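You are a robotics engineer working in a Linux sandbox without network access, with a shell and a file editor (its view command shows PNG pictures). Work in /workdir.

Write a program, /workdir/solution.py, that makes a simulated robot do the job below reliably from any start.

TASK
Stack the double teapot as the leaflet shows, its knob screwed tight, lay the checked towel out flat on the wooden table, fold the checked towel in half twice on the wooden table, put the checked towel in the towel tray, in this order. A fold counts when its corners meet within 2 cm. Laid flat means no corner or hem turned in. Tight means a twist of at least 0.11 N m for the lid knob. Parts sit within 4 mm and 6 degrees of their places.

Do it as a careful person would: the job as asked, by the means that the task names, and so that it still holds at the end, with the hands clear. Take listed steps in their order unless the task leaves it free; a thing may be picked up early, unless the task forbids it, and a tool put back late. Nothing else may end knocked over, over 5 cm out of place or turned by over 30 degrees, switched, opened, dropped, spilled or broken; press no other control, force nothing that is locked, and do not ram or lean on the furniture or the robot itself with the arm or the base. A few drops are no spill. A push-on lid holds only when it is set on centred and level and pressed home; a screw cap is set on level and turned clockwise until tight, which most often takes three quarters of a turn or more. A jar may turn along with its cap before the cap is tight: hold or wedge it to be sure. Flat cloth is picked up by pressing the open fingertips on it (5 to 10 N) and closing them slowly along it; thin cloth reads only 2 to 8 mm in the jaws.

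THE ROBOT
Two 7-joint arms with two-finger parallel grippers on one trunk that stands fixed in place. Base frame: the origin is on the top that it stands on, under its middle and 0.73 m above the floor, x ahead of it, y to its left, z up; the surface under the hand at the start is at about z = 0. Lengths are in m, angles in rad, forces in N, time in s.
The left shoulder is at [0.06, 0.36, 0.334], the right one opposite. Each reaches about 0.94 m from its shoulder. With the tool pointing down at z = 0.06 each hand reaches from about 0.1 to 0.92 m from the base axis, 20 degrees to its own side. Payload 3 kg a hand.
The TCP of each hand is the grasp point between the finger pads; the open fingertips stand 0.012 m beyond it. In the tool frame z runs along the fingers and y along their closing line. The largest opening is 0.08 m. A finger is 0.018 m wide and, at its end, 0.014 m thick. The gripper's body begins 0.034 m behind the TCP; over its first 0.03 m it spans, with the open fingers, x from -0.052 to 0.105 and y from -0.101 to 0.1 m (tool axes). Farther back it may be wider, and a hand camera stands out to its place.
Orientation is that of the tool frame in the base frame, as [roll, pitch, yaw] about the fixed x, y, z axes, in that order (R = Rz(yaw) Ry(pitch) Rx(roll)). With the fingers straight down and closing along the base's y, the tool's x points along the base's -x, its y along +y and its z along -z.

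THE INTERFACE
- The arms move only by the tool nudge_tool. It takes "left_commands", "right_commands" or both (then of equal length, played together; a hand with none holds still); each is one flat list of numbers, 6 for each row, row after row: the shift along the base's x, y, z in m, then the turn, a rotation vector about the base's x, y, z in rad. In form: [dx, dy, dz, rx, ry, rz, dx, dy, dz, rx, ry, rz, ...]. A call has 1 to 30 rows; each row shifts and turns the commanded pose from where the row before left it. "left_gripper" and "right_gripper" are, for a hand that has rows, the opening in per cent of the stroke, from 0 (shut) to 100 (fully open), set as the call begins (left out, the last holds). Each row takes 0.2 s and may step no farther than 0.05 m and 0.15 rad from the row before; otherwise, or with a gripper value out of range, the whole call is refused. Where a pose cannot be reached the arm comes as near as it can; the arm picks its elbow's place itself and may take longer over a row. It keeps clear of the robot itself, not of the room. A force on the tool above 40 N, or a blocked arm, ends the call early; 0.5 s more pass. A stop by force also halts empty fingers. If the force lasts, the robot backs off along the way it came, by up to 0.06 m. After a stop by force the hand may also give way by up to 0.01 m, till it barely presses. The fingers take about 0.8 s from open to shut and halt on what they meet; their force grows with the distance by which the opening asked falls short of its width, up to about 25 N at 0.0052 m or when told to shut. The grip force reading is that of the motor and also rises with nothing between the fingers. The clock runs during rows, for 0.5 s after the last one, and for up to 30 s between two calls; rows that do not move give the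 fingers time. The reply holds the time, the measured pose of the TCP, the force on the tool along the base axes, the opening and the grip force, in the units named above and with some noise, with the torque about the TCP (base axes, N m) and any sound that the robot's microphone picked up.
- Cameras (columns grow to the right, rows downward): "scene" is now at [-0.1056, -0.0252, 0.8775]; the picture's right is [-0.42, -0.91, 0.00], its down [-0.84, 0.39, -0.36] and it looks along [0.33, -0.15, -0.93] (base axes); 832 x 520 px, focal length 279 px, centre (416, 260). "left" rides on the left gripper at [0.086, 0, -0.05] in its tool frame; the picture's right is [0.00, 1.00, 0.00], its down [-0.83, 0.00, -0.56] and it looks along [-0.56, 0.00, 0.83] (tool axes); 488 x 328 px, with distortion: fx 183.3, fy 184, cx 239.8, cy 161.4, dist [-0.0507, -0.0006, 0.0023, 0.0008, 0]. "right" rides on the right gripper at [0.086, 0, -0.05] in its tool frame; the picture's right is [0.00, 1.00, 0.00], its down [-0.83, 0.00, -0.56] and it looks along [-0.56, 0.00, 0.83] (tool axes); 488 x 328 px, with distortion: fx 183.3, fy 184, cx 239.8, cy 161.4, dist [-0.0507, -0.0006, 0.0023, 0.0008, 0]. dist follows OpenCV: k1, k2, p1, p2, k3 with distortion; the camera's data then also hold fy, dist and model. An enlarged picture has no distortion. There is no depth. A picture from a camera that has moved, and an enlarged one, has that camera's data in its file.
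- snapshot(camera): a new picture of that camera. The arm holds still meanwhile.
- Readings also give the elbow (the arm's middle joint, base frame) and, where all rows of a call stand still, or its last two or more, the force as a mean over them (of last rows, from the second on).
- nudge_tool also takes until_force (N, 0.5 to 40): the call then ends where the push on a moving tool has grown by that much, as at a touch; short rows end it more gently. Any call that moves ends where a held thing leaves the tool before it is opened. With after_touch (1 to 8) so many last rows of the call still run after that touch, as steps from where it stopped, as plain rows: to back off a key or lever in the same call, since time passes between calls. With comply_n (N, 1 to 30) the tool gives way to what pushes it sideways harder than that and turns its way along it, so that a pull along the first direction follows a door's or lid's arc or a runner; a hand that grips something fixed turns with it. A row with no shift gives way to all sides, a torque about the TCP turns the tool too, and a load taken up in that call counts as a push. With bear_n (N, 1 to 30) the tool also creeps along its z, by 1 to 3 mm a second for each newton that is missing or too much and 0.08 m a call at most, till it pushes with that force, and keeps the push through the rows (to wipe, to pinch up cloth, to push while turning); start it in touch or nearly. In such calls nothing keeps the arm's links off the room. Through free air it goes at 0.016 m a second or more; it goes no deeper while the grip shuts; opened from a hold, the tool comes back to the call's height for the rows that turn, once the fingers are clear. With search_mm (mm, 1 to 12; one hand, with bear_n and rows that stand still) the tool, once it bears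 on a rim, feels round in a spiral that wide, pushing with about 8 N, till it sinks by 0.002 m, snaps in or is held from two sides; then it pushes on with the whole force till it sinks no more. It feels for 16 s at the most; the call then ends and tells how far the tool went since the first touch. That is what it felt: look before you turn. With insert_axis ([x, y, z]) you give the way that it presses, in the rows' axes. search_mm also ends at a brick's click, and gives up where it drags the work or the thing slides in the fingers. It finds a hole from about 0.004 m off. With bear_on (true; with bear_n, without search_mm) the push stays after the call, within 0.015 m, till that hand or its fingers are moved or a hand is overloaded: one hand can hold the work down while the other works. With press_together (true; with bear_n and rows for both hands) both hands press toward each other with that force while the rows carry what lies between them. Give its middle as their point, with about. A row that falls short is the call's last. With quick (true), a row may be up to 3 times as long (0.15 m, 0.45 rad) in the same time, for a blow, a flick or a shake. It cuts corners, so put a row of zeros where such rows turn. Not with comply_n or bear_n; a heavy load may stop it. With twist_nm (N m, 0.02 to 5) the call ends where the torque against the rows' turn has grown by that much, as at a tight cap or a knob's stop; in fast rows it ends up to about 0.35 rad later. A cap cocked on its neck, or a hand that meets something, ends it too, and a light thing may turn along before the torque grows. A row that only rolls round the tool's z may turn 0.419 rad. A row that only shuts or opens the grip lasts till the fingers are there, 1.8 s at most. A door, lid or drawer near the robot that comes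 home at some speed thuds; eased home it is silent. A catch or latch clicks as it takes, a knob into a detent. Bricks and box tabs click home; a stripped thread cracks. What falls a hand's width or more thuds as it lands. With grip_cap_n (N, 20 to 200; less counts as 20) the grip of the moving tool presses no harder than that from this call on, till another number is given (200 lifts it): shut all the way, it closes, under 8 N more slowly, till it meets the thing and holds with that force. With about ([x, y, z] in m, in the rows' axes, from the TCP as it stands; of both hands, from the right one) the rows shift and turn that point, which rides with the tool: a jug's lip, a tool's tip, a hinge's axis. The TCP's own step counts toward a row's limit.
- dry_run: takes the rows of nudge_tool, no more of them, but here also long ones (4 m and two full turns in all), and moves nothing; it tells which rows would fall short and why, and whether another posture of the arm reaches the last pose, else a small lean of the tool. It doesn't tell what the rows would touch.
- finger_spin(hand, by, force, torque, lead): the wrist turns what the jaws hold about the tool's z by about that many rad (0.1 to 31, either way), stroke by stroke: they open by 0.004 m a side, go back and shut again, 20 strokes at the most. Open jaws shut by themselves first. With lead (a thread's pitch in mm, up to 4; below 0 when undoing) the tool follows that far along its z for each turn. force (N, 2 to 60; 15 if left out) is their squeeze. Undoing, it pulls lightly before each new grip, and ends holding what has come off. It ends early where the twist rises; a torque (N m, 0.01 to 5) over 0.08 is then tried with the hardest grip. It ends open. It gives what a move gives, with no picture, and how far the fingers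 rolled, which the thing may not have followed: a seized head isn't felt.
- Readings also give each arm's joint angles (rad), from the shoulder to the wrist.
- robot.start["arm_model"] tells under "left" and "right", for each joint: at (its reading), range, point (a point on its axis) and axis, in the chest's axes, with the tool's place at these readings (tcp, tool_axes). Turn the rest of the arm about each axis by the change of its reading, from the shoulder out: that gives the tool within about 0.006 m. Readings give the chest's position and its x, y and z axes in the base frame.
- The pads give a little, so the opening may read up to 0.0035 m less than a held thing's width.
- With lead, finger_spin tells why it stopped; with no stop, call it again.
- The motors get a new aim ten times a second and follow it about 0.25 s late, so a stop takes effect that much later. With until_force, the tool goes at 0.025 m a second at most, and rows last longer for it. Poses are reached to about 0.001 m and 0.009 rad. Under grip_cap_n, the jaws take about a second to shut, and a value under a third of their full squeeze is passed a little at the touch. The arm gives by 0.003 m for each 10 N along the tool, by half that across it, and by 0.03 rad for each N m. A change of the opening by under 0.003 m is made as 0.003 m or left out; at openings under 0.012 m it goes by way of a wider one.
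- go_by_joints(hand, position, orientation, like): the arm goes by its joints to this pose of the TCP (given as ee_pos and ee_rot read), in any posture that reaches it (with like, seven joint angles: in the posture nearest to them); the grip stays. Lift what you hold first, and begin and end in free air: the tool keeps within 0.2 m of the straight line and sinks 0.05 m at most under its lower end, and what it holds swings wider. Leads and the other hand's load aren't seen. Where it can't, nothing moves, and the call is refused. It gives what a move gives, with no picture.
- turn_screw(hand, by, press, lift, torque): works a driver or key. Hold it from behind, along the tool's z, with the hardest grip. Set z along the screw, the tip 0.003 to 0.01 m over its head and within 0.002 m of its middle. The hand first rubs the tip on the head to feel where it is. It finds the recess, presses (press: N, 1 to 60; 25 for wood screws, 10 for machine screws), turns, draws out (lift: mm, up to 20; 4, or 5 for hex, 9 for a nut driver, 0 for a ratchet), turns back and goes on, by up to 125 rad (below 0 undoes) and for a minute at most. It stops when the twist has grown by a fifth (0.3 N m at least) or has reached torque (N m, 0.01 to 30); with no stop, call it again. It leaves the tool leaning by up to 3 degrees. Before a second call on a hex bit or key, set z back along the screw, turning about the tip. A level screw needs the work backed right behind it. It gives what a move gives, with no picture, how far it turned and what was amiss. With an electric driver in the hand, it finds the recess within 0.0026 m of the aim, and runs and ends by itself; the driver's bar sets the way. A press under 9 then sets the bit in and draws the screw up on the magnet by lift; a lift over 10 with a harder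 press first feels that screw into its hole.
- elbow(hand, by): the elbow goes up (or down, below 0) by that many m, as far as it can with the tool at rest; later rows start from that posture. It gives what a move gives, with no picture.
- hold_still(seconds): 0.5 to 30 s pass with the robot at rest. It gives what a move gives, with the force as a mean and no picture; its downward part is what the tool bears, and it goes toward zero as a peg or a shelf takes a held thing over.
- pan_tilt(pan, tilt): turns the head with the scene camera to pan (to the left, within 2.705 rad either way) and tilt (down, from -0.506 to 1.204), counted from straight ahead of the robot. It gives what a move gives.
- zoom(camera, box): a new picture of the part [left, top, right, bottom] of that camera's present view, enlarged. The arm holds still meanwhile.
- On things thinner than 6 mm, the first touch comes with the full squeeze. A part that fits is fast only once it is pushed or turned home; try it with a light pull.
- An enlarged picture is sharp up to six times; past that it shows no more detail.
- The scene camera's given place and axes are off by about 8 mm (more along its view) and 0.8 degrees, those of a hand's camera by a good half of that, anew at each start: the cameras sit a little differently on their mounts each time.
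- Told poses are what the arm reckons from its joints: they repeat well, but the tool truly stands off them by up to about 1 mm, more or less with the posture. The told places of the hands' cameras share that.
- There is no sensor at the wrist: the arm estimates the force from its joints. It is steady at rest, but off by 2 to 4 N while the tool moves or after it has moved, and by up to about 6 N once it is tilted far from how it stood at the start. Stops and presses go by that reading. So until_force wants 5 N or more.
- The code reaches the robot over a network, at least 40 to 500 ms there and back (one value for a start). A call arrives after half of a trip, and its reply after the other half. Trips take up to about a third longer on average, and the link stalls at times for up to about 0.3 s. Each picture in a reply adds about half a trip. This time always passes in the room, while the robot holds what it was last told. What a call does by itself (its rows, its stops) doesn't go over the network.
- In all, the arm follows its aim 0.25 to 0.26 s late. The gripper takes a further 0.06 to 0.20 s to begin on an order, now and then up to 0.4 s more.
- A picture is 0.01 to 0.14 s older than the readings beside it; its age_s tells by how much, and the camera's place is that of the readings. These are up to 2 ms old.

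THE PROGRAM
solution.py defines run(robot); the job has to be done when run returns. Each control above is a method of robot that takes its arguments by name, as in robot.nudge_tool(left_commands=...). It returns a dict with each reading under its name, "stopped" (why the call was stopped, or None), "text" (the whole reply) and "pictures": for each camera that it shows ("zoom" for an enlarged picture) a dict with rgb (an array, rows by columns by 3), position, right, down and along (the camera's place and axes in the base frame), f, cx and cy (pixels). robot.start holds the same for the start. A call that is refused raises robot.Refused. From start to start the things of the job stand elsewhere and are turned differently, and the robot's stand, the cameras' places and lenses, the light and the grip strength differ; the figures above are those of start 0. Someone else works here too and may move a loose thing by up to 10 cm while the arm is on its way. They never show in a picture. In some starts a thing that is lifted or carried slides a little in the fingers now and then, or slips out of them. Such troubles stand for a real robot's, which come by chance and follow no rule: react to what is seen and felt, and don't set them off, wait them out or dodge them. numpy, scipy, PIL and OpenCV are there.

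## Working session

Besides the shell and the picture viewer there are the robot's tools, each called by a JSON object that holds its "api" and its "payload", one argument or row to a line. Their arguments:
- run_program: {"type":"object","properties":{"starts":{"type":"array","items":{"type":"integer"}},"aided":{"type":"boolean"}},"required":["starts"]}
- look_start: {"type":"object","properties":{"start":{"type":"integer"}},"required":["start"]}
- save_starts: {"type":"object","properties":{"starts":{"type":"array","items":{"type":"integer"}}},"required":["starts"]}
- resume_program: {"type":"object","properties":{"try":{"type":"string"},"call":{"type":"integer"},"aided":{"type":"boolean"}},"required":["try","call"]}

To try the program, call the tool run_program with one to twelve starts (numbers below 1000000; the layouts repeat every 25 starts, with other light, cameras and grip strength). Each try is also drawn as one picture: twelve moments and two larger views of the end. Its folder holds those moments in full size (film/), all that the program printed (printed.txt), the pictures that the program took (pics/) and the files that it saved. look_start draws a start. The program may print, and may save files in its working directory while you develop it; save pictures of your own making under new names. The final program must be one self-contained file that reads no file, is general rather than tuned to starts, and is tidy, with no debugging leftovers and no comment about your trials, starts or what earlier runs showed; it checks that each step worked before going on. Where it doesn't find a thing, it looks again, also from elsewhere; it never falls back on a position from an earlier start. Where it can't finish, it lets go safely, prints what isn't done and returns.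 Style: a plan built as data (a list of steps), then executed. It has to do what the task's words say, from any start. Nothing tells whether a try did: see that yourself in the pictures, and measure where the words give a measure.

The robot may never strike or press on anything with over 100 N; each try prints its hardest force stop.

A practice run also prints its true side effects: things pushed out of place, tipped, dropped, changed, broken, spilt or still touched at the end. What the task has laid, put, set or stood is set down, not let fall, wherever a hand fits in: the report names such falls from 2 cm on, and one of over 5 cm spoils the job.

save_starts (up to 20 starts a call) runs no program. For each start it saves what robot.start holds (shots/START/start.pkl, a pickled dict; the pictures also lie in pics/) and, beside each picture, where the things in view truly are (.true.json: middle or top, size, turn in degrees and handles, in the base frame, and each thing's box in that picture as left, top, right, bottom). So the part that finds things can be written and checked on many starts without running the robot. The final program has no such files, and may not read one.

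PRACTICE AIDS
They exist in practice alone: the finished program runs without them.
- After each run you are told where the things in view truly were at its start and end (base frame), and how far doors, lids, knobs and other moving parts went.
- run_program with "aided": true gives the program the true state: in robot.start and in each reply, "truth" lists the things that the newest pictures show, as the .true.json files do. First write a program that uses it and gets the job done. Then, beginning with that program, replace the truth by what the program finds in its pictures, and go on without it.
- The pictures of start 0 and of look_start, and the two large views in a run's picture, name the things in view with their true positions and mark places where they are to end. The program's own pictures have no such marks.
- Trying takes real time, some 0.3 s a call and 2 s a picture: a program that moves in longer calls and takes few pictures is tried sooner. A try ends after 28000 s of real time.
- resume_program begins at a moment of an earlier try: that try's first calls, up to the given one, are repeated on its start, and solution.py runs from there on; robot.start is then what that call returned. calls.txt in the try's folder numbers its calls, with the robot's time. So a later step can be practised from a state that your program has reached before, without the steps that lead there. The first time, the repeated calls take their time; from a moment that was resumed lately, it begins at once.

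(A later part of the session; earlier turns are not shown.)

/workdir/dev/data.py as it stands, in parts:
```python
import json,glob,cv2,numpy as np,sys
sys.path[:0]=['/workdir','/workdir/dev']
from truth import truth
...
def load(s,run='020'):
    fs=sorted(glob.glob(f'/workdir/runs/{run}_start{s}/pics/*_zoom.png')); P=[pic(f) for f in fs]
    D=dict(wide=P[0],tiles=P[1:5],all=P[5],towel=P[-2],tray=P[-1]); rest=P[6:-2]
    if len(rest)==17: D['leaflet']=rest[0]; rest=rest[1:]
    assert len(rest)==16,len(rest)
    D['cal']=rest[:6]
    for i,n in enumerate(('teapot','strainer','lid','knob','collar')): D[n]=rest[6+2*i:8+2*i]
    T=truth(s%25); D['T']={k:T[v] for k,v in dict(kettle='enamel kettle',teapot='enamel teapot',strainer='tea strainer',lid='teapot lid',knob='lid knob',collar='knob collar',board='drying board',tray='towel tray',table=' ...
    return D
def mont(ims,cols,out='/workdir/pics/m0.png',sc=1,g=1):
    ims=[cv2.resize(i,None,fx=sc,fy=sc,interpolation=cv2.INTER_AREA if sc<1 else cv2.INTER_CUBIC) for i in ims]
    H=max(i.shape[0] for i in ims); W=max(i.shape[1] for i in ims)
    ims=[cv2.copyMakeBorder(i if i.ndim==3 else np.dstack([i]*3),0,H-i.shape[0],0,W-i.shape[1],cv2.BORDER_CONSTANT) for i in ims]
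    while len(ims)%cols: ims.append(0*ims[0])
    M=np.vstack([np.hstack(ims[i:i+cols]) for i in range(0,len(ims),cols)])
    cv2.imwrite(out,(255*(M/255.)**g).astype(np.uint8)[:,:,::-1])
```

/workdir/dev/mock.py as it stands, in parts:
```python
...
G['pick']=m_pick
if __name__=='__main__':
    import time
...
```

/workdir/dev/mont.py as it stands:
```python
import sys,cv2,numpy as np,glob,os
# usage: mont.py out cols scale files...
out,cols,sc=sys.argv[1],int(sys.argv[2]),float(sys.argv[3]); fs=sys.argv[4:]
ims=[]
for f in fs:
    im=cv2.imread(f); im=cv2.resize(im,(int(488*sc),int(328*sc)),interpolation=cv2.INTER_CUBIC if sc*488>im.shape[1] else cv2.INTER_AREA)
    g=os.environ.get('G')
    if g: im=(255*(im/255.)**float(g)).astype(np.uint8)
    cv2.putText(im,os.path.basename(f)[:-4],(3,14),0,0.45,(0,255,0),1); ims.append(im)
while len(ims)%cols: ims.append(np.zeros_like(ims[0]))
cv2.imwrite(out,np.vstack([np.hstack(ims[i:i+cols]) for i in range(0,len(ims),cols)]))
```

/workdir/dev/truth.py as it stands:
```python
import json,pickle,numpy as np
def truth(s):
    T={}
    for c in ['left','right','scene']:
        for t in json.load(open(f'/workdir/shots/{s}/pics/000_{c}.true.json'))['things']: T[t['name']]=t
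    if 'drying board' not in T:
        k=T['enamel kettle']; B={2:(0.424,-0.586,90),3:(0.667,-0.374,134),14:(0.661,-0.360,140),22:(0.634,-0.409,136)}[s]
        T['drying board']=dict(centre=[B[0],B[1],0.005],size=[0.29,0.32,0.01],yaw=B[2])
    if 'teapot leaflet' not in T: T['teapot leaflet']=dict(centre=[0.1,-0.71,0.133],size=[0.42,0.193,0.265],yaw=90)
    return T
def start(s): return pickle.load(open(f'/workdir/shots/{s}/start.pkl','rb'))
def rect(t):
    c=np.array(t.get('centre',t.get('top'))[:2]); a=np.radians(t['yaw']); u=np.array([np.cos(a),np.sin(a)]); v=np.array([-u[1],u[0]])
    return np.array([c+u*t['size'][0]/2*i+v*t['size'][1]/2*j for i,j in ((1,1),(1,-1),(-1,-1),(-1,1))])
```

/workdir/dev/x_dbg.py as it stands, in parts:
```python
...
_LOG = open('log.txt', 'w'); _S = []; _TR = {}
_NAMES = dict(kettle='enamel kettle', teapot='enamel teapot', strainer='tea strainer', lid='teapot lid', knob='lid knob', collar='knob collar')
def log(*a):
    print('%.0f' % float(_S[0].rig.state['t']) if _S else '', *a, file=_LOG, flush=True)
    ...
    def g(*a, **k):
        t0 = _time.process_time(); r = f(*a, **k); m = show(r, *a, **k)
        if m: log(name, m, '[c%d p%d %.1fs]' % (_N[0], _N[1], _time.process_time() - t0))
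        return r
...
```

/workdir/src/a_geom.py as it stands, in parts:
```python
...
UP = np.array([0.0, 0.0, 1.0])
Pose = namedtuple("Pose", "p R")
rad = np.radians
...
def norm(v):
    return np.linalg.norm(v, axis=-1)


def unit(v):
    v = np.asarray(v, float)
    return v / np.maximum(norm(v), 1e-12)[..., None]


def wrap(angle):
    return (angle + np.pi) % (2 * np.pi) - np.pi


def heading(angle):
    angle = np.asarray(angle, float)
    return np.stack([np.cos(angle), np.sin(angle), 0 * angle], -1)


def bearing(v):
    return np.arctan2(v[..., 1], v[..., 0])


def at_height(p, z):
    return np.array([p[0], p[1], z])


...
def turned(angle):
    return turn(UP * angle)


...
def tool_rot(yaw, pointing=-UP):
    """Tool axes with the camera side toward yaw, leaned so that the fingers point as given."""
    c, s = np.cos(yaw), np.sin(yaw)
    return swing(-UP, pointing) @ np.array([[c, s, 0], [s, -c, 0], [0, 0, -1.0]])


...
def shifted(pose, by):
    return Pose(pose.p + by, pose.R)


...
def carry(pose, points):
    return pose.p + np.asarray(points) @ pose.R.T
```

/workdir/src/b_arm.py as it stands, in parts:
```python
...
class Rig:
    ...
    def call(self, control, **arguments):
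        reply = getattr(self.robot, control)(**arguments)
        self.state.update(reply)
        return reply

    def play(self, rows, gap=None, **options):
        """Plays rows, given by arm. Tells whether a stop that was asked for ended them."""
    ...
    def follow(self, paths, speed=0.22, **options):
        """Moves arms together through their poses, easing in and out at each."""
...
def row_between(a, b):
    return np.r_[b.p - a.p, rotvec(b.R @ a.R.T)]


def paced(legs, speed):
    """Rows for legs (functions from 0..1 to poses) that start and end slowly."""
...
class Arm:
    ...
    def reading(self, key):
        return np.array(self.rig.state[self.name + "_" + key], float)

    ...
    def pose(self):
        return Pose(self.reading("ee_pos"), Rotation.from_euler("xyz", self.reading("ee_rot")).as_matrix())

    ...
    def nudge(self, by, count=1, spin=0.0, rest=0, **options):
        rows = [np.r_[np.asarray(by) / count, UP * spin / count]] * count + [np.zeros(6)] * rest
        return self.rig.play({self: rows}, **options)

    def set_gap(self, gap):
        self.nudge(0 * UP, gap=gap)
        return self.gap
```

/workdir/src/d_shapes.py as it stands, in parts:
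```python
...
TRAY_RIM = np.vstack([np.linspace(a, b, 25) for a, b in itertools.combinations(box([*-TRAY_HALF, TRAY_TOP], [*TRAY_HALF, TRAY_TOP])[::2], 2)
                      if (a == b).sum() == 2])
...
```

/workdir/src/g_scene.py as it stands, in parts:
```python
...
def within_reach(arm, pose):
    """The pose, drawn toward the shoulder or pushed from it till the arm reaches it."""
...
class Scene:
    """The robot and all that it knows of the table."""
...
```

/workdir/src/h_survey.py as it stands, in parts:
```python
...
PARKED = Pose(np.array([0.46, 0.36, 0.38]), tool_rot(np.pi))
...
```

View /workdir/pics/m0.png

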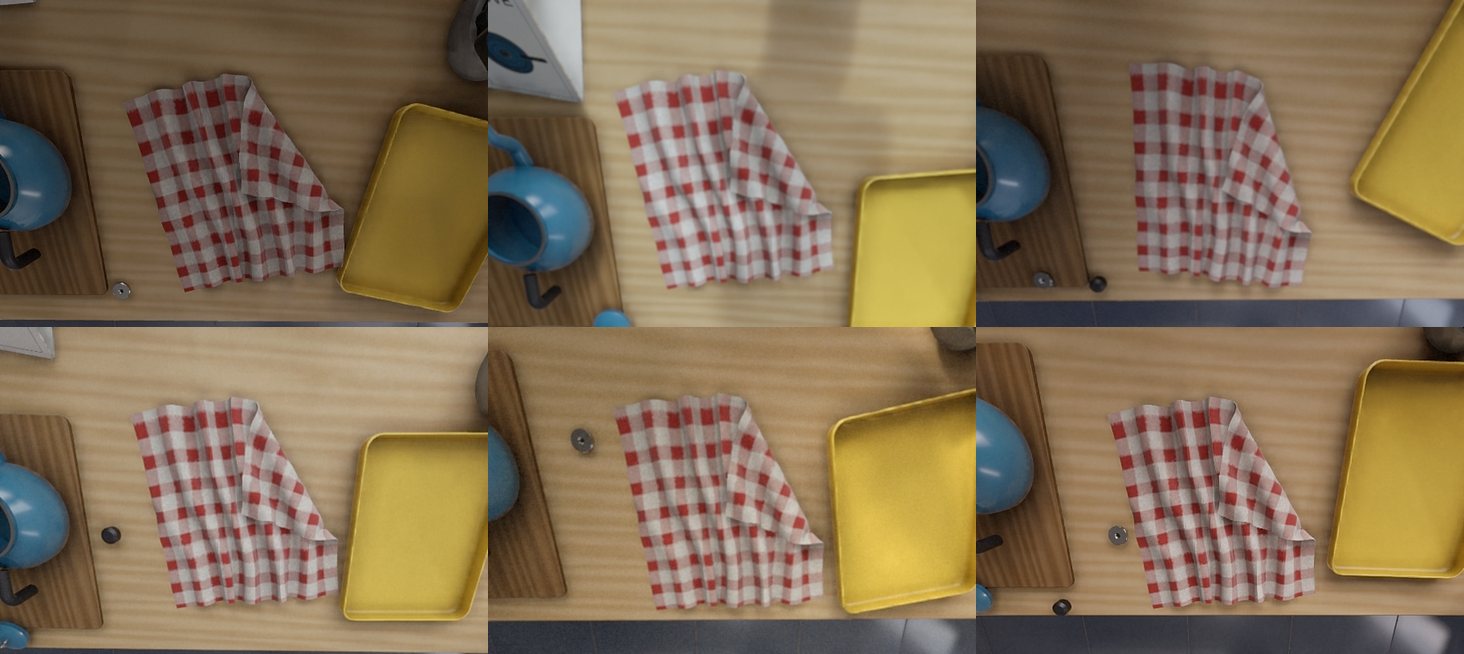

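```bash
cd /workdir && sed -n '112,200p' runs/013_start9/solution.py; G=0.7 python dev/mont.py pics/m0.png 4 0.8 runs/013_start9/pics/*zoom.png runs/013_start5/pics/*zoom.png runs/013_start9/pics/04[12]*.png
```

```text
import time
def run(robot):
    b = Bot(robot); t0=time.time(); s=which(robot)
    a=np.radians(b.truth['wooden table']['yaw']); T=-np.array([np.cos(a),np.sin(a),0]); S=rotz(T,np.pi/2)
    mid=T*(0.31 if s==9 else 0.345)+S*0.22
    # (closing angle from the held edge, opening, inset along edge, inset across)
    V={9:(90,60,0.013,0.028), 8:(45,60,0.02,0.02), 4:(90,55,0.013,0.02), 5:(45,60,0.027,0.027)}[s]
    def grasp(cl,cr,n):
        e=unit(cr-cl); out=[]
        for c,sg in ((cl,1),(cr,-1)):
            an=np.radians(V[0]); u=np.cos(an)*e*sg+np.sin(an)*n
            x=rotz(u,np.pi/2)
            if x@T>0: x=-x
            p=c+e*sg*V[2]+n*V[3]; p[2]=0
            out.append((p,down(np.arctan2(x[1],x[0]))))
        (pl,Rl),(pr,Rr)=out
        move2(b,(pl+up*0.15,Rl),(pr+up*0.15,Rr),step=0.045,gl=V[1],gr=V[1]); move2(b,(pl+up*0.025,Rl),(pr+up*0.025,Rr))
        pinch(b,'left',V[1]); pinch(b,'right',V[1])
        return pl,Rl,pr,Rr
    def away():
        move2(b,(b.pos('left')+up*0.08,None),(b.pos('right')+up*0.08,None))
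        move2(b,([0.45,0.25,0.25],None),([0.45,-0.38,0.33],None),step=0.045)
    C=np.array(b.truth['checked towel']['own_corners']); C[:,2]=0
    e=unit(C[0]-C[1]); n=rotz(e,-np.pi/2)
    pl,Rl,pr,Rr=grasp(C[1],C[0],n)
    turn=np.arctan2(np.cross(e,T)[2],e@T); Z=Rot.from_rotvec([0,0,turn]).as_matrix()
    w=0.30-2*V[2]-(0.005 if V[0]==90 else 0.01)
    def two(sv,z,**kw): return move2(b,(mid+S*sv-T*w/2+up*z,Z@Rl),(mid+S*sv+T*w/2+up*z,Z@Rr),**kw)
    move2(b,(pl+up*0.06,Rl),(pr+up*0.06,Rr)); print(brief(b,'left'),brief(b,'right'))
    two(0.0,0.25); two(-0.12,0.36); print(brief(b,'left'),brief(b,'right')); tw(b,'hang',mid+up*0.15,0.25)
    two(-0.17,0.335); two(0.11,0.03,step=0.02); two(0.135,0.016,step=0.01); tw(b,'laid',mid)
    play2(b,[[0]*6]*4,[[0]*6]*4,V[1],V[1]); away(); C=tw(b,'flat',mid)
    print([round(np.linalg.norm(C[i]-C[i-1]),3) for i in range(4)])
    # fold 1
    C[:,2]=0
    e=unit(C[0]-C[1]); n=rotz(e,-np.pi/2)
    pl,Rl,pr,Rr=grasp(C[1],C[0],n)
    ql=C[2]+e*V[2]-n*0.012; qr=C[3]-e*V[2]-n*0.012
    PL=[];PR=[]
    for th in np.linspace(0,np.pi,21)[1:]:
        f=(1-np.cos(th))/2; z=0.018+0.10*np.sin(th)
        PL.append(pl+(ql-pl)*f+up*z); PR.append(pr+(qr-pr)*f+up*z)
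    path2(b,PL,PR); print(brief(b,'left'),brief(b,'right')); tw(b,'over',mid); b.snap('left'); b.snap('right')
    play2(b,[[0]*6]*4,[[0]*6]*4,V[1],V[1]); away(); C=tw(b,'fold1',mid)
    print('err',[((C[i]-C[j])@T,(C[i]-C[j])@S) for i,j in ((1,2),(0,3))])
    print(time.time()-t0)
```

View /workdir/pics/m0.png

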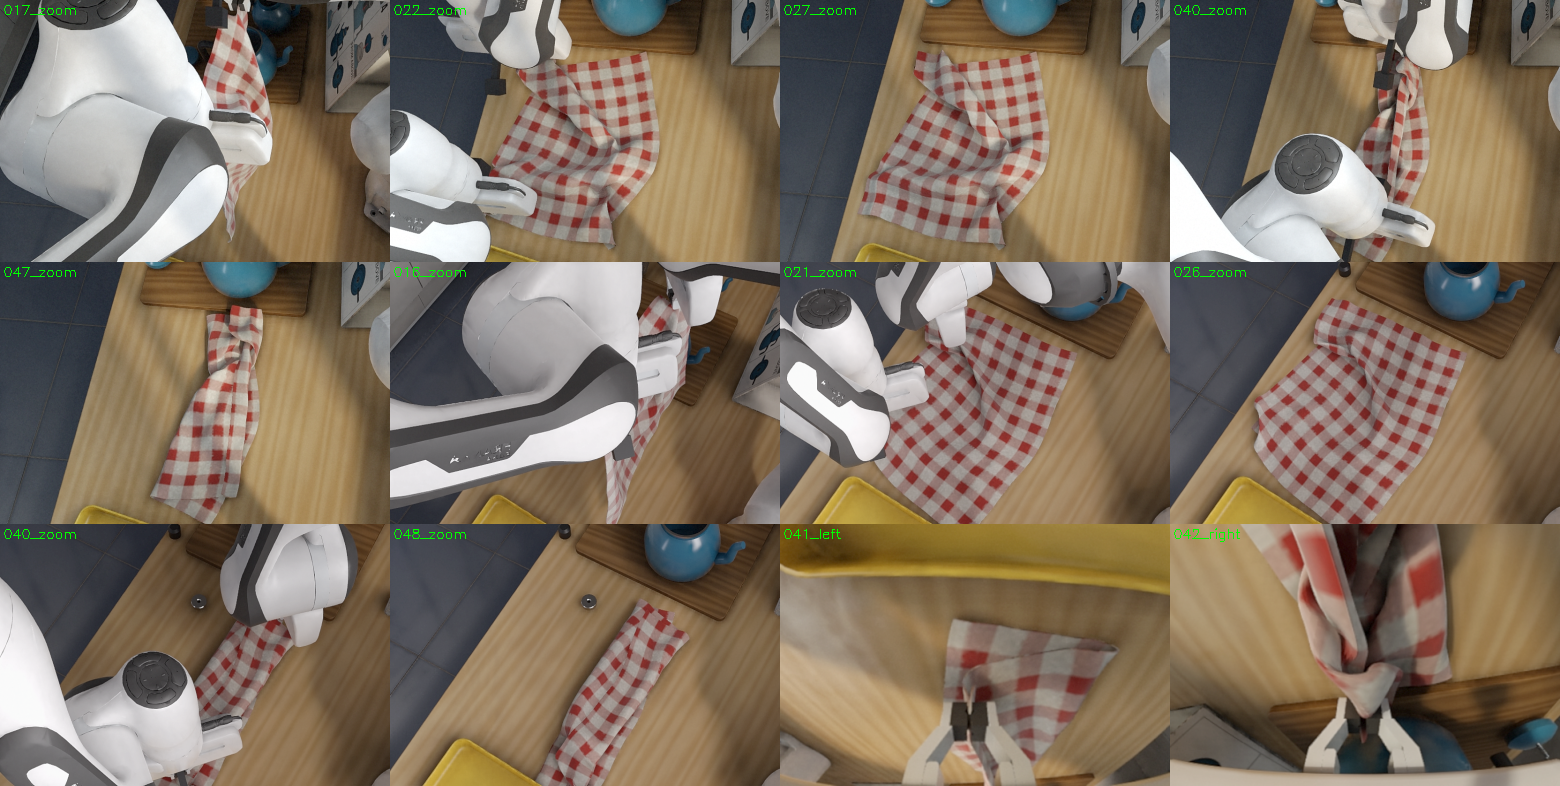

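```bash
cd /workdir && cat > dev/maps.py <<'E'
import sys; sys.path.insert(0,'/workdir/dev')
import numpy as np,cv2
from truth import *
from data import mont
K=330
def frame(T):
    a=np.radians(T['wooden table']['yaw']); t=-np.array([np.cos(a),np.sin(a)]); return np.array([t,[-t[1],t[0]]])
def draw(n):
    T=truth(n); F=frame(T); im=np.full((250,310,3),255,np.uint8)
    edge=np.array(T['wooden table']['top'][:2])@F[1]+0.395; t0=(F@[0.06,-0.36])[0]
    def px(p): q=np.atleast_2d(p)[:,:2]@F.T; return np.c_[(q[:,0]-t0+0.52)*K,(edge+0.03-q[:,1])*K].round().astype(np.int32)
    for k,c in (('wooden table',(200,170,120)),('towel tray',(220,190,0)),('drying board',(120,70,20)),('teapot leaflet',(90,90,90))): cv2.polylines(im,[px(rect(T[k]))],True,c,2)
    k=T['enamel kettle']; cv2.circle(im,tuple(px(k['centre'])[0]),int(.071*K),(0,100,255),2); cv2.polylines(im,[px(rect(k))],True,(0,100,255),1)
    cv2.polylines(im,[px(np.array(T['checked towel']['own_corners']))],True,(255,0,0),1)
    for p,r in (([0.06,-0.36],.08),([0.06,0.36],.08),([0,0],.05)): cv2.circle(im,tuple(px(p)[0]),int(r*K),(0,0,0),1)
    cv2.circle(im,tuple(px([0.06,-0.36])[0]),int(.25*K),(0,200,0),1)
    cv2.putText(im,'%d'%n,(3,240),0,0.6,(0,0,0),2)
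    return im
if __name__=='__main__': mont([draw(n) for n in range(25)],5)
E
python dev/maps.py
cat > dev/x_reach.py <<'E'
def run(robot):
    sc=Scene(robot); arm=sc.right; rig=sc.rig
    rig.follow({arm:[Pose(at_height(arm.pose.p,0.4),arm.pose.R),Pose(arm.shoulder+0.4*heading(rad(60))+UP*0.07,tool_rot(rad(60+225)))],sc.left:[Pose(at_height(sc.left.pose.p,0.4),sc.left.pose.R),PARKED]})
    for z in (0.015,0.15,0.42):
      for rel in (135,180,225,270,315):
        for lean in (0,20):
            out=[]
            for r in (0.30,0.26,0.23,0.2,0.17,0.14):
                h=heading(rad(60))
                a=Pose(at_height(arm.shoulder+0.4*h,z),tool_rot(rad(60+rel),unit(-UP-np.tan(rad(lean))*h))); b=Pose(at_height(arm.shoulder+r*h,z),a.R)
                t=robot.dry_run(right_commands=np.r_[row_between(arm.pose,a),row_between(a,b)].tolist())['text']
                if z==0.015 and rel==180 and lean==0 and r in (0.3,0.17): print(t[-500:])
                out.append(t)
                log(z,rel,lean,r,t.replace('\n',' ')[-330:])
E
./mk dev/x_dbg.py dev/x_reach.py
```

```text
(no output)
```

View /workdir/pics/m0.png

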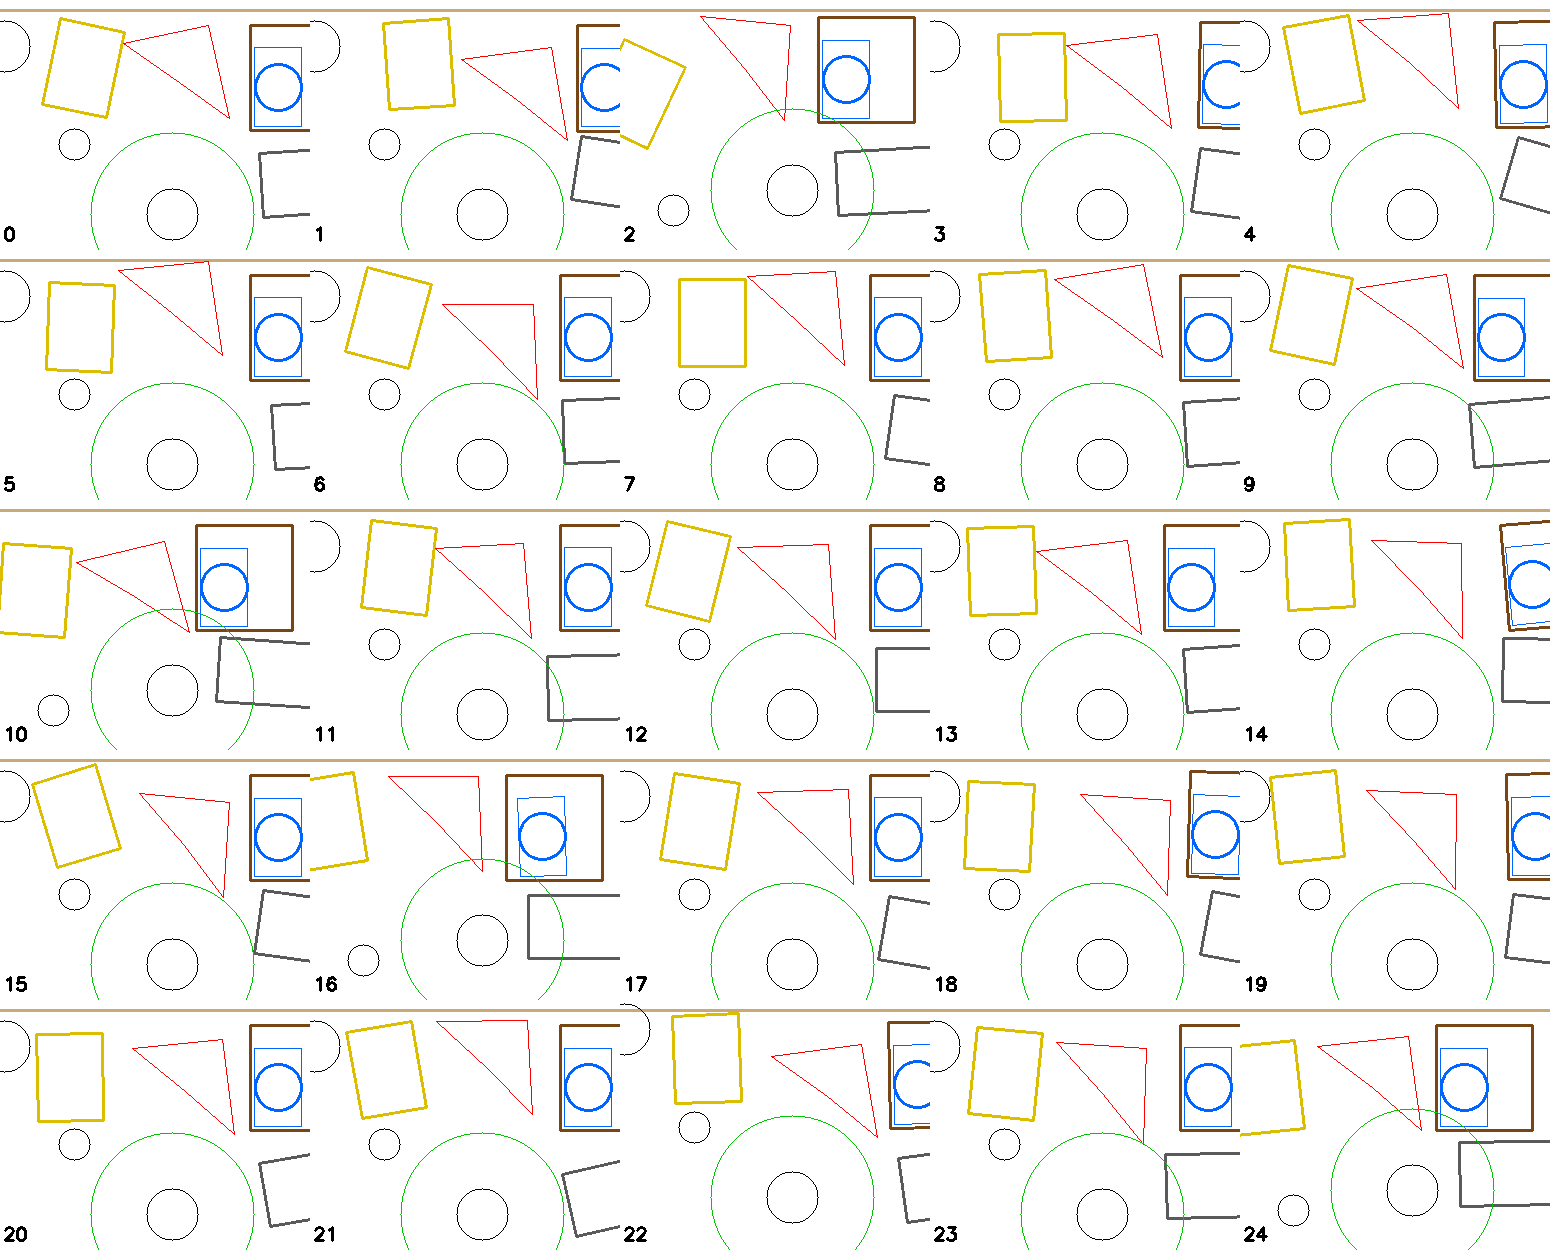

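{"api": "run_program", "payload": {
  "starts": [0],
  "aided": true
}}

```text
start 0: the program ran to its end; ended at 22 s after 181 calls; force stops 0; side effects: none; picture: runs/030_start0/film.png
truly, at the start (base frame, m): enamel kettle middle [0.559, -0.315, 0.06], turned 45.0 degrees; enamel teapot middle [0.643, -0.446, 0.05], turned 45.0 degrees; tea strainer middle [0.757, -0.478, 0.028], turned 127.0 degrees; teapot lid middle [0.852, -0.378, 0.02], turned 0.0 degrees; knob collar middle [0.612, -0.112, 0.004], turned 166.0 degrees; lid knob middle [0.751, -0.333, 0.02], turned -158.0 degrees; checked towel middle [0.356, -0.076, 0.01], its own corners [[0.54, -0.034, 0.001], [0.321, 0.109, 0.019], [0.355, -0.083, 0.014], [0.387, -0.279, 0.002]], 59% lying open; wooden table top [0.265, -0.251, 0.0], turned 135.0 degrees; towel tray top [0.182, 0.142, 0.004], turned 123.0 degrees; teapot leaflet middle [0.471, -0.629, 0.133], turned 139.0 degrees; drying board middle [0.622, -0.339, 0.005], turned 135.0 degrees
truly, at the end (base frame, m): enamel kettle middle [0.559, -0.315, 0.06], turned 45.0 degrees; enamel teapot middle [0.643, -0.446, 0.05], turned 45.0 degrees; tea strainer middle [0.757, -0.478, 0.028], turned 127.0 degrees; teapot lid middle [0.852, -0.378, 0.02], turned 0.0 degrees; knob collar middle [0.612, -0.112, 0.004], turned 166.0 degrees; lid knob middle [0.751, -0.333, 0.02], turned -158.0 degrees; checked towel middle [0.356, -0.076, 0.01], its own corners [[0.54, -0.034, 0.001], [0.321, 0.109, 0.019], [0.355, -0.083, 0.014], [0.387, -0.279, 0.002]], 59% lying open; wooden table top [0.265, -0.251, 0.0], turned 135.0 degrees; towel tray top [0.182, 0.142, 0.004], turned 123.0 degrees; towel tray middle [0.182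, 0.142, 0.015], turned 123.0 degrees
every row is in reach
right hand would fall short: row 2 (row 2: the arm would meet the robot's body; short by 0.045 m and 0.0 rad; no clear posture reaches the last pose from here; it does with the tool turned by [-0.454, 0.262, 0.0] rad about the base axes)
```

```bash
cd /workdir && python - <<'E'
import re,collections
R=collections.OrderedDict()
for l in open('runs/030_start0/log.txt'):
    w=l.split()
    try: key=(w[1],w[2],w[3]); r=w[4]
    except: continue
    m=re.findall(r'row (\d): ([^;]*); short by ([\d.]+) m and ([\d.]+)',l)
    R.setdefault(key,[]).append('ok' if 'every row' in l else '%s:%s/%s'%(m[-1][1][-10:].replace(' ','_'),m[-1][2],m[-1][3]) if m else l[20:80])
for k,v in R.items(): print(*k,*v)
E
```

```text
0.015 135 0 ok ok ok ok bot's_body:0.009/0.0 bot's_body:0.039/0.0
0.015 135 20 ok ok ok ok ok _shoulder):0.012/0.0
0.015 180 0 ok ok ok _shoulder):0.014/0.0 bot's_body:0.045/0.0 bot's_body:0.074/0.0
0.015 180 20 ok ok ok ok bot's_body:0.027/0.0 bot's_body:0.058/0.0
0.015 225 0 ok ok ok ok ok bot's_body:0.028/0.0
0.015 225 20 ok ok ok ok ok _shoulder):0.012/0.0
0.015 270 0 ok ok ok bot's_body:0.009/0.0 bot's_body:0.039/0.0 bot's_body:0.069/0.0
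0.015 270 20 ok ok ok ok _shoulder):0.03/0.0 bot's_body:0.06/0.0
0.015 315 0 ok ok ok ok ok bot's_body:0.028/0.0
0.015 315 20 ok ok ok ok ok _shoulder):0.012/0.0
0.15 135 0 ok ok _shoulder):0.029/0.0 _shoulder):0.06/0.0 _shoulder):0.089/0.0 _shoulder):0.123/0.0
0.15 135 20 ok ok ok ok _shoulder):0.008/0.0 _shoulder):0.038/0.0
0.15 180 0 ok ok _shoulder):0.029/0.0 _shoulder):0.06/0.0 _shoulder):0.089/0.0 _shoulder):0.123/0.0
0.15 180 20 ok ok ok ok _shoulder):0.008/0.0 _shoulder):0.038/0.0
0.15 225 0 ok ok _shoulder):0.029/0.0 _shoulder):0.06/0.0 _shoulder):0.089/0.0 _shoulder):0.118/0.0
0.15 225 20 ok ok ok ok _shoulder):0.008/0.0 _shoulder):0.038/0.0
0.15 270 0 ok ok _shoulder):0.029/0.0 _shoulder):0.06/0.0 _shoulder):0.089/0.0 _shoulder):0.118/0.0
0.15 270 20 ok ok ok ok _shoulder):0.007/0.0 _shoulder):0.038/0.0
0.15 315 0 ok ok _shoulder):0.029/0.0 _shoulder):0.06/0.0 _shoulder):0.089/0.0 _shoulder):0.117/0.0
0.15 315 20 ok ok ok ok _shoulder):0.007/0.0 _shoulder):0.037/0.0
0.42 135 0 ok ok ok ok ok ok
0.42 135 20 ok ok ok ok ok ok
0.42 180 0 ok ok ok ok ok ok
0.42 180 20 ok ok ok ok ok ok
0.42 225 0 ok ok ok ok ok ok
0.42 225 20 ok ok ok ok ok ok
0.42 270 0 ok ok ok ok ok ok
0.42 270 20 ok ok ok ok ok ok
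0.42 315 0 ok ok ok ok ok ok
0.42 315 20 ok ok ok ok ok ok
```

```bash
cd /workdir
python - <<'E'
import sys; sys.path.insert(0,'dev')
from maps import *
for n in range(25):
    T=truth(n); F=frame(T); b=(rect(T['drying board'])@F[0]).min(); tr=(rect(T['towel tray'])@F[0]).max()
    near=[k.split()[-1] for k in ('enamel teapot','tea strainer','teapot lid','knob collar','lid knob') if np.array(T[k]['centre'][:2])@F[0]-T[k]['size'][0]/2<b+0.06]
    print(n,'tray %.2f board %.2f'%(tr,b),(np.array(T['checked towel']['own_corners'])[[0,3],:2]@F.T).round(2).tolist(),near)
E
cat > dev/x_tw.py <<'E'
# ---- towel experiments (aided)
_L={0: [0.5923, 0.0338, 0.3231], 1: [0.6083, -0.0785, 0.3212], 2: [0.4851, -0.0084, 0.3271], 3: [0.6003, -0.0188, 0.306], 4: [0.6047, 0.0371, 0.3303], 5: [0.4834, -0.0389, 0.3798], 6: [0.6394, 0.0254, 0.3905], 7: [0.5347, 0.0123, 0.3251], 8: [0.5367, -0.0232, 0.3087], 9: [0.5669, 0.0525, 0.3565], 10: [0.557, -0.0549, 0.3454], 11: [0.5328, 0.0478, 0.3874], 12: [0.5755, 0.0202, 0.2984], 13: [0.6123, 0.01, 0.343], 14: [0.4835, -0.0402, 0.3624], 15: [0.6558, 0.0258, 0.3743], 16: [0.6169, -0.0519, 0.2944], 17: [0.5571, -0.0508, 0.3551], 18: [0.5583, -0.0457, 0.3456], 19: [0.5971, -0.0014, 0.3179], 20: [0.5279, -0.0221, 0.2838], 21: [0.4845, 0.0264, 0.3851], 22: [0.5513, -0.0948, 0.3177], 23: [0.4846, 0.0174, 0.3115], 24: [0.5566, -0.0557, 0.3205]}
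def which(robot): return min(_L,key=lambda s:np.linalg.norm(np.array(_L[s])-robot.start['left_ee_pos']))
class X: pass
def setup(robot):
    sc=Scene(robot); X.sc=sc; X.rig=sc.rig; X.L,X.R=sc.left,sc.right
    X.cam=robot.start['pictures'].get('scene') if 'pictures' in robot.start else None
    r=sc.rig.call('snapshot',camera='scene'); X.cam=r['pictures']['scene']
    for t in robot.start.get('truth') or []: _TR.setdefault(t['name'],t)
    X.f=rad(_TR['wooden table']['yaw']-90); X.S,X.T=heading(X.f),heading(X.f-np.pi/2); X.F=np.array([X.T,X.S,UP])
    X.edge=np.array(_TR['wooden table']['top'])@X.S+0.395
    t=_TR['towel tray']; X.tray=Pose(at_height(t.get('top',t.get('centre')),0),turned(rad(t['yaw'])))
    X.t0=(carry(X.tray,TRAY_RIM)@X.T).max(); X.t1=np.array(_TR['enamel kettle']['centre'])@X.T-0.082
    X.mid=X.T*(X.t0+X.t1)/2+X.S*(X.edge-0.21)
    return sc
def ts(p): return np.round(np.asarray(p)@X.F.T*1000).astype(int).tolist()
def tw(tag,at=None,r=0.24):
    P=X.cam; d=(X.mid if at is None else at)-np.array(P['position']); z=d@P['along']; u=P['f']*(d@P['right'])/z+P['cx']; v=P['f']*(d@P['down'])/z+P['cy']; r=P['f']*r/z
    X.rig.call('zoom',camera='scene',box=[int(x) for x in (max(u-1.6*r,0),max(v-r,0),u+1.6*r,v+r)])
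    t=_TR['checked towel']; C=np.array(t['own_corners']); log(tag,ts(C),'open',t['lies_open'],'top',t['top_z'],'c%d'%_N[0]); return C
def hands(tag): log(tag,*['%s %s F%.1f gap%.1f'%(a.name[0],ts(a.pose.p),a.reading('wrist_force')[2],1000*a.gap) for a in (X.L,X.R)])
def glide(ways,speed=0.15,**k):
    X.rig.play(paced(ways,speed),**k)
def pinch(goals,w,press=0.0015):
    X.rig.follow({a:[within_reach(a,Pose(at_height(a.pose.p,max(a.pose.p[2],0.2)),a.pose.R)),within_reach(a,Pose(at_height(g.p,0.2),g.R)),Pose(at_height(g.p,0.03),g.R)] for a,g in goals.items()},gap=w)
    for a in goals:
        for f in (5,6,7):
            a.nudge(UP*(0.007-a.pose.p[2]),8,until_force=f)
            if a.pose.p[2]<0.024: break
        z=a.pose.p[2]; a.nudge(-UP*press,1,rest=1)
        for k in range(3):
            try: a.set_gap(0); break
            except Trouble as t: log('  ',str(t)[:60])
        log('  pinch',a.name,'touch %.1f z %.1f F %.1f gap %.1f'%(1000*z,1000*a.pose.p[2],a.reading('wrist_force')[2],1000*a.gap))
def drop(arms,w):
    X.rig.play({a:[np.zeros(6)]*3 for a in arms},gap=w)
    X.rig.follow({a:[within_reach(a,shifted(a.pose,UP*0.07))] for a in arms},speed=0.1)
def away():
    X.rig.follow({X.L:[within_reach(X.L,Pose(at_height(X.L.pose.p,0.3),X.L.pose.R)),PARKED],X.R:[within_reach(X.R,Pose(at_height(X.R.pose.p,0.3),X.R.pose.R)),Pose(X.R.shoulder+0.45*heading(X.f-0.9)+UP*0.1,tool_rot(X.f-0.9+rad(200)))]})
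def flat(v): return unit(at_height(v,0))
def lay(C,w=0.044,d=0.018,e_in=0.016,slack=0.004,drag=0.03,speed=0.12):
    e=flat(C[3]-C[0]); n=np.cross(e,UP)       # e left->right, n into the towel
    pl,pr=C[0]+e*e_in+n*d,C[3]-e*e_in+n*d
    pinch({X.L:Pose(pl,tool_rot(bearing(-e))),X.R:Pose(pr,tool_rot(bearing(e)))},w)
    a,b=X.L.pose,X.R.pose; m0=(a.p+b.p)/2; half=(b.p-a.p)/2*(1-slack/norm(b.p-a.p)); half[2]=0; spin=wrap(bearing(X.T)-bearing(e))
    def bar(path,speed):
        glide({arm:(lambda u,sg=sg,p=p:Pose(path(u)[0]+sg*turned(path(u)[1])@half,turned(path(u)[1])@p.R)) for arm,sg,p in ((X.L,-1,a),(X.R,1,b))},speed)
    end=at_height(X.mid,0)+X.S*(0.2-d-w/2); m1=m0+n*0.12+UP*0.3; m2=end-X.S*0.25+UP*0.43; m3=end-X.S*(0.36+drag)+UP*0.40
    bar(lambda u:(m0+u*(m1-m0),0),0.15); hands('lifted')
    bar(lambda u:(m1+u*(m2-m1),u*spin),0.15); bar(lambda u:(m2+u*(m3-m2),spin),0.1); tw('hang',m3-UP*0.2)
    m4=at_height(m3,0.355); m5=end-X.S*drag+UP*0.035; m6=end+UP*0.018
    bar(lambda u:(m3+u*(m4-m3)+X.S*0.01*u,spin),0.1); m4=m4+X.S*0.01
    bar(lambda u:(m4+u*(m5-m4),spin),speed); bar(lambda u:(m5+u*(m6-m5),spin),0.05); hands('laid'); tw('laid')
    drop([X.L,X.R],w); away(); C=tw('flat'); log('sides',[int(1000*norm(C[i]-C[i-1])) for i in range(4)]); return C
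def fold(C,pairs,yaws,w=0.044,d=0.018,e_in=0.016,arc=0.13,short=0.01,pull=0.0,zend=0.024,speed=0.1,press=0.0015):
    (l,l2),(r,r2)=pairs; e=flat(C[r]-C[l]); n=flat(C[l2]+C[r2]-C[l]-C[r]); n=flat(n-e*(n@e))
    yaw=lambda want: bearing(e if e@want>0 else -e)
    pinch({X.L:Pose(C[l]+e*e_in+n*d,tool_rot(yaw(yaws[0]))),X.R:Pose(C[r]-e*e_in+n*d,tool_rot(yaw(yaws[1])))},w,press)
    X.rig.follow({a:[shifted(a.pose,UP*0.015-n*pull)] for a in (X.L,X.R)},speed=0.08); hands('pulled'); C=tw('pulled')
    e2=flat(C[r2]-C[l2]); n2=flat(n-e2*(n@e2)); half=norm(X.L.pose.p-X.R.pose.p)/2; m=at_height((C[l2]+C[r2])/2-n2*short,zend)
    def way(a,q):
        p=a.pose
        return lambda u:Pose(p.p+(q-p.p)*(1-np.cos(np.pi*u))/2+UP*arc*np.sin(np.pi*u),turned(u*wrap(bearing(e2)-bearing(e)))@p.R)
    glide({X.L:way(X.L,m-e2*half),X.R:way(X.R,m+e2*half)},speed); hands('over'); tw('over')
    drop([X.L,X.R],w); away(); C=tw('folded'); log('ERR',[ts(C[i]-C[j]) for i,j in pairs]); return C
E
cat > dev/x_e.py <<'E'
def run(robot):
    setup(robot); s=which(robot); C=tw('start')
    V={1:dict(),7:dict(w=0.036,d=0.012),12:dict(w=0.05,d=0.008),20:dict(w=0.044,d=0.03)}[s]
    C=lay(C,**V)
    C=fold(C,((0,1),(3,2)),(-X.T,-X.T),pull=0.06,**V)
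E
./mk dev/x_dbg.py dev/x_tw.py dev/x_e.py
```

```text
0 tray 0.15 board 0.53 [[0.41, 0.36], [0.47, 0.08]] ['collar']
1 tray 0.21 board 0.59 [[0.51, 0.29], [0.56, 0.01]] ['lid']
2 tray 0.04 board 0.44 [[0.36, 0.56], [0.34, 0.27]] ['collar', 'knob']
3 tray 0.19 board 0.59 [[0.46, 0.33], [0.51, 0.05]] ['knob']
4 tray 0.15 board 0.55 [[0.41, 0.4], [0.44, 0.11]] ['collar']
5 tray 0.12 board 0.53 [[0.41, 0.4], [0.45, 0.12]] ['collar', 'knob']
6 tray 0.14 board 0.53 [[0.45, 0.27], [0.46, -0.02]] ['collar']
7 tray 0.16 board 0.53 [[0.43, 0.37], [0.46, 0.09]] ['collar', 'knob']
8 tray 0.14 board 0.53 [[0.42, 0.39], [0.48, 0.11]] ['collar']
9 tray 0.12 board 0.49 [[0.4, 0.36], [0.45, 0.08]] []
10 tray 0.05 board 0.43 [[0.34, 0.51], [0.41, 0.23]] ['collar']
11 tray 0.16 board 0.53 [[0.42, 0.3], [0.45, 0.02]] ['collar', 'knob']
12 tray 0.11 board 0.53 [[0.41, 0.3], [0.43, 0.01]] ['collar']
13 tray 0.10 board 0.49 [[0.37, 0.31], [0.42, 0.03]] ['collar', 'knob']
14 tray 0.12 board 0.56 [[0.45, 0.3], [0.45, 0.02]] ['collar', 'knob']
15 tray 0.14 board 0.53 [[0.47, 0.28], [0.45, -0.01]] []
16 tray 0.01 board 0.43 [[0.35, 0.56], [0.36, 0.27]] ['collar', 'knob']
17 tray 0.14 board 0.53 [[0.47, 0.32], [0.48, 0.03]] ['knob']
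18 tray 0.09 board 0.56 [[0.5, 0.28], [0.49, -0.01]] ['knob']
19 tray 0.09 board 0.58 [[0.43, 0.3], [0.43, 0.01]] ['collar', 'knob']
20 tray 0.09 board 0.53 [[0.45, 0.32], [0.49, 0.03]] ['strainer']
21 tray 0.13 board 0.53 [[0.43, 0.38], [0.45, 0.09]] ['collar', 'knob']
22 tray 0.14 board 0.59 [[0.51, 0.25], [0.56, -0.03]] ['knob']
23 tray 0.12 board 0.53 [[0.43, 0.29], [0.42, 0.0]] ['knob']
24 tray 0.03 board 0.43 [[0.35, 0.53], [0.39, 0.24]] ['collar']
```

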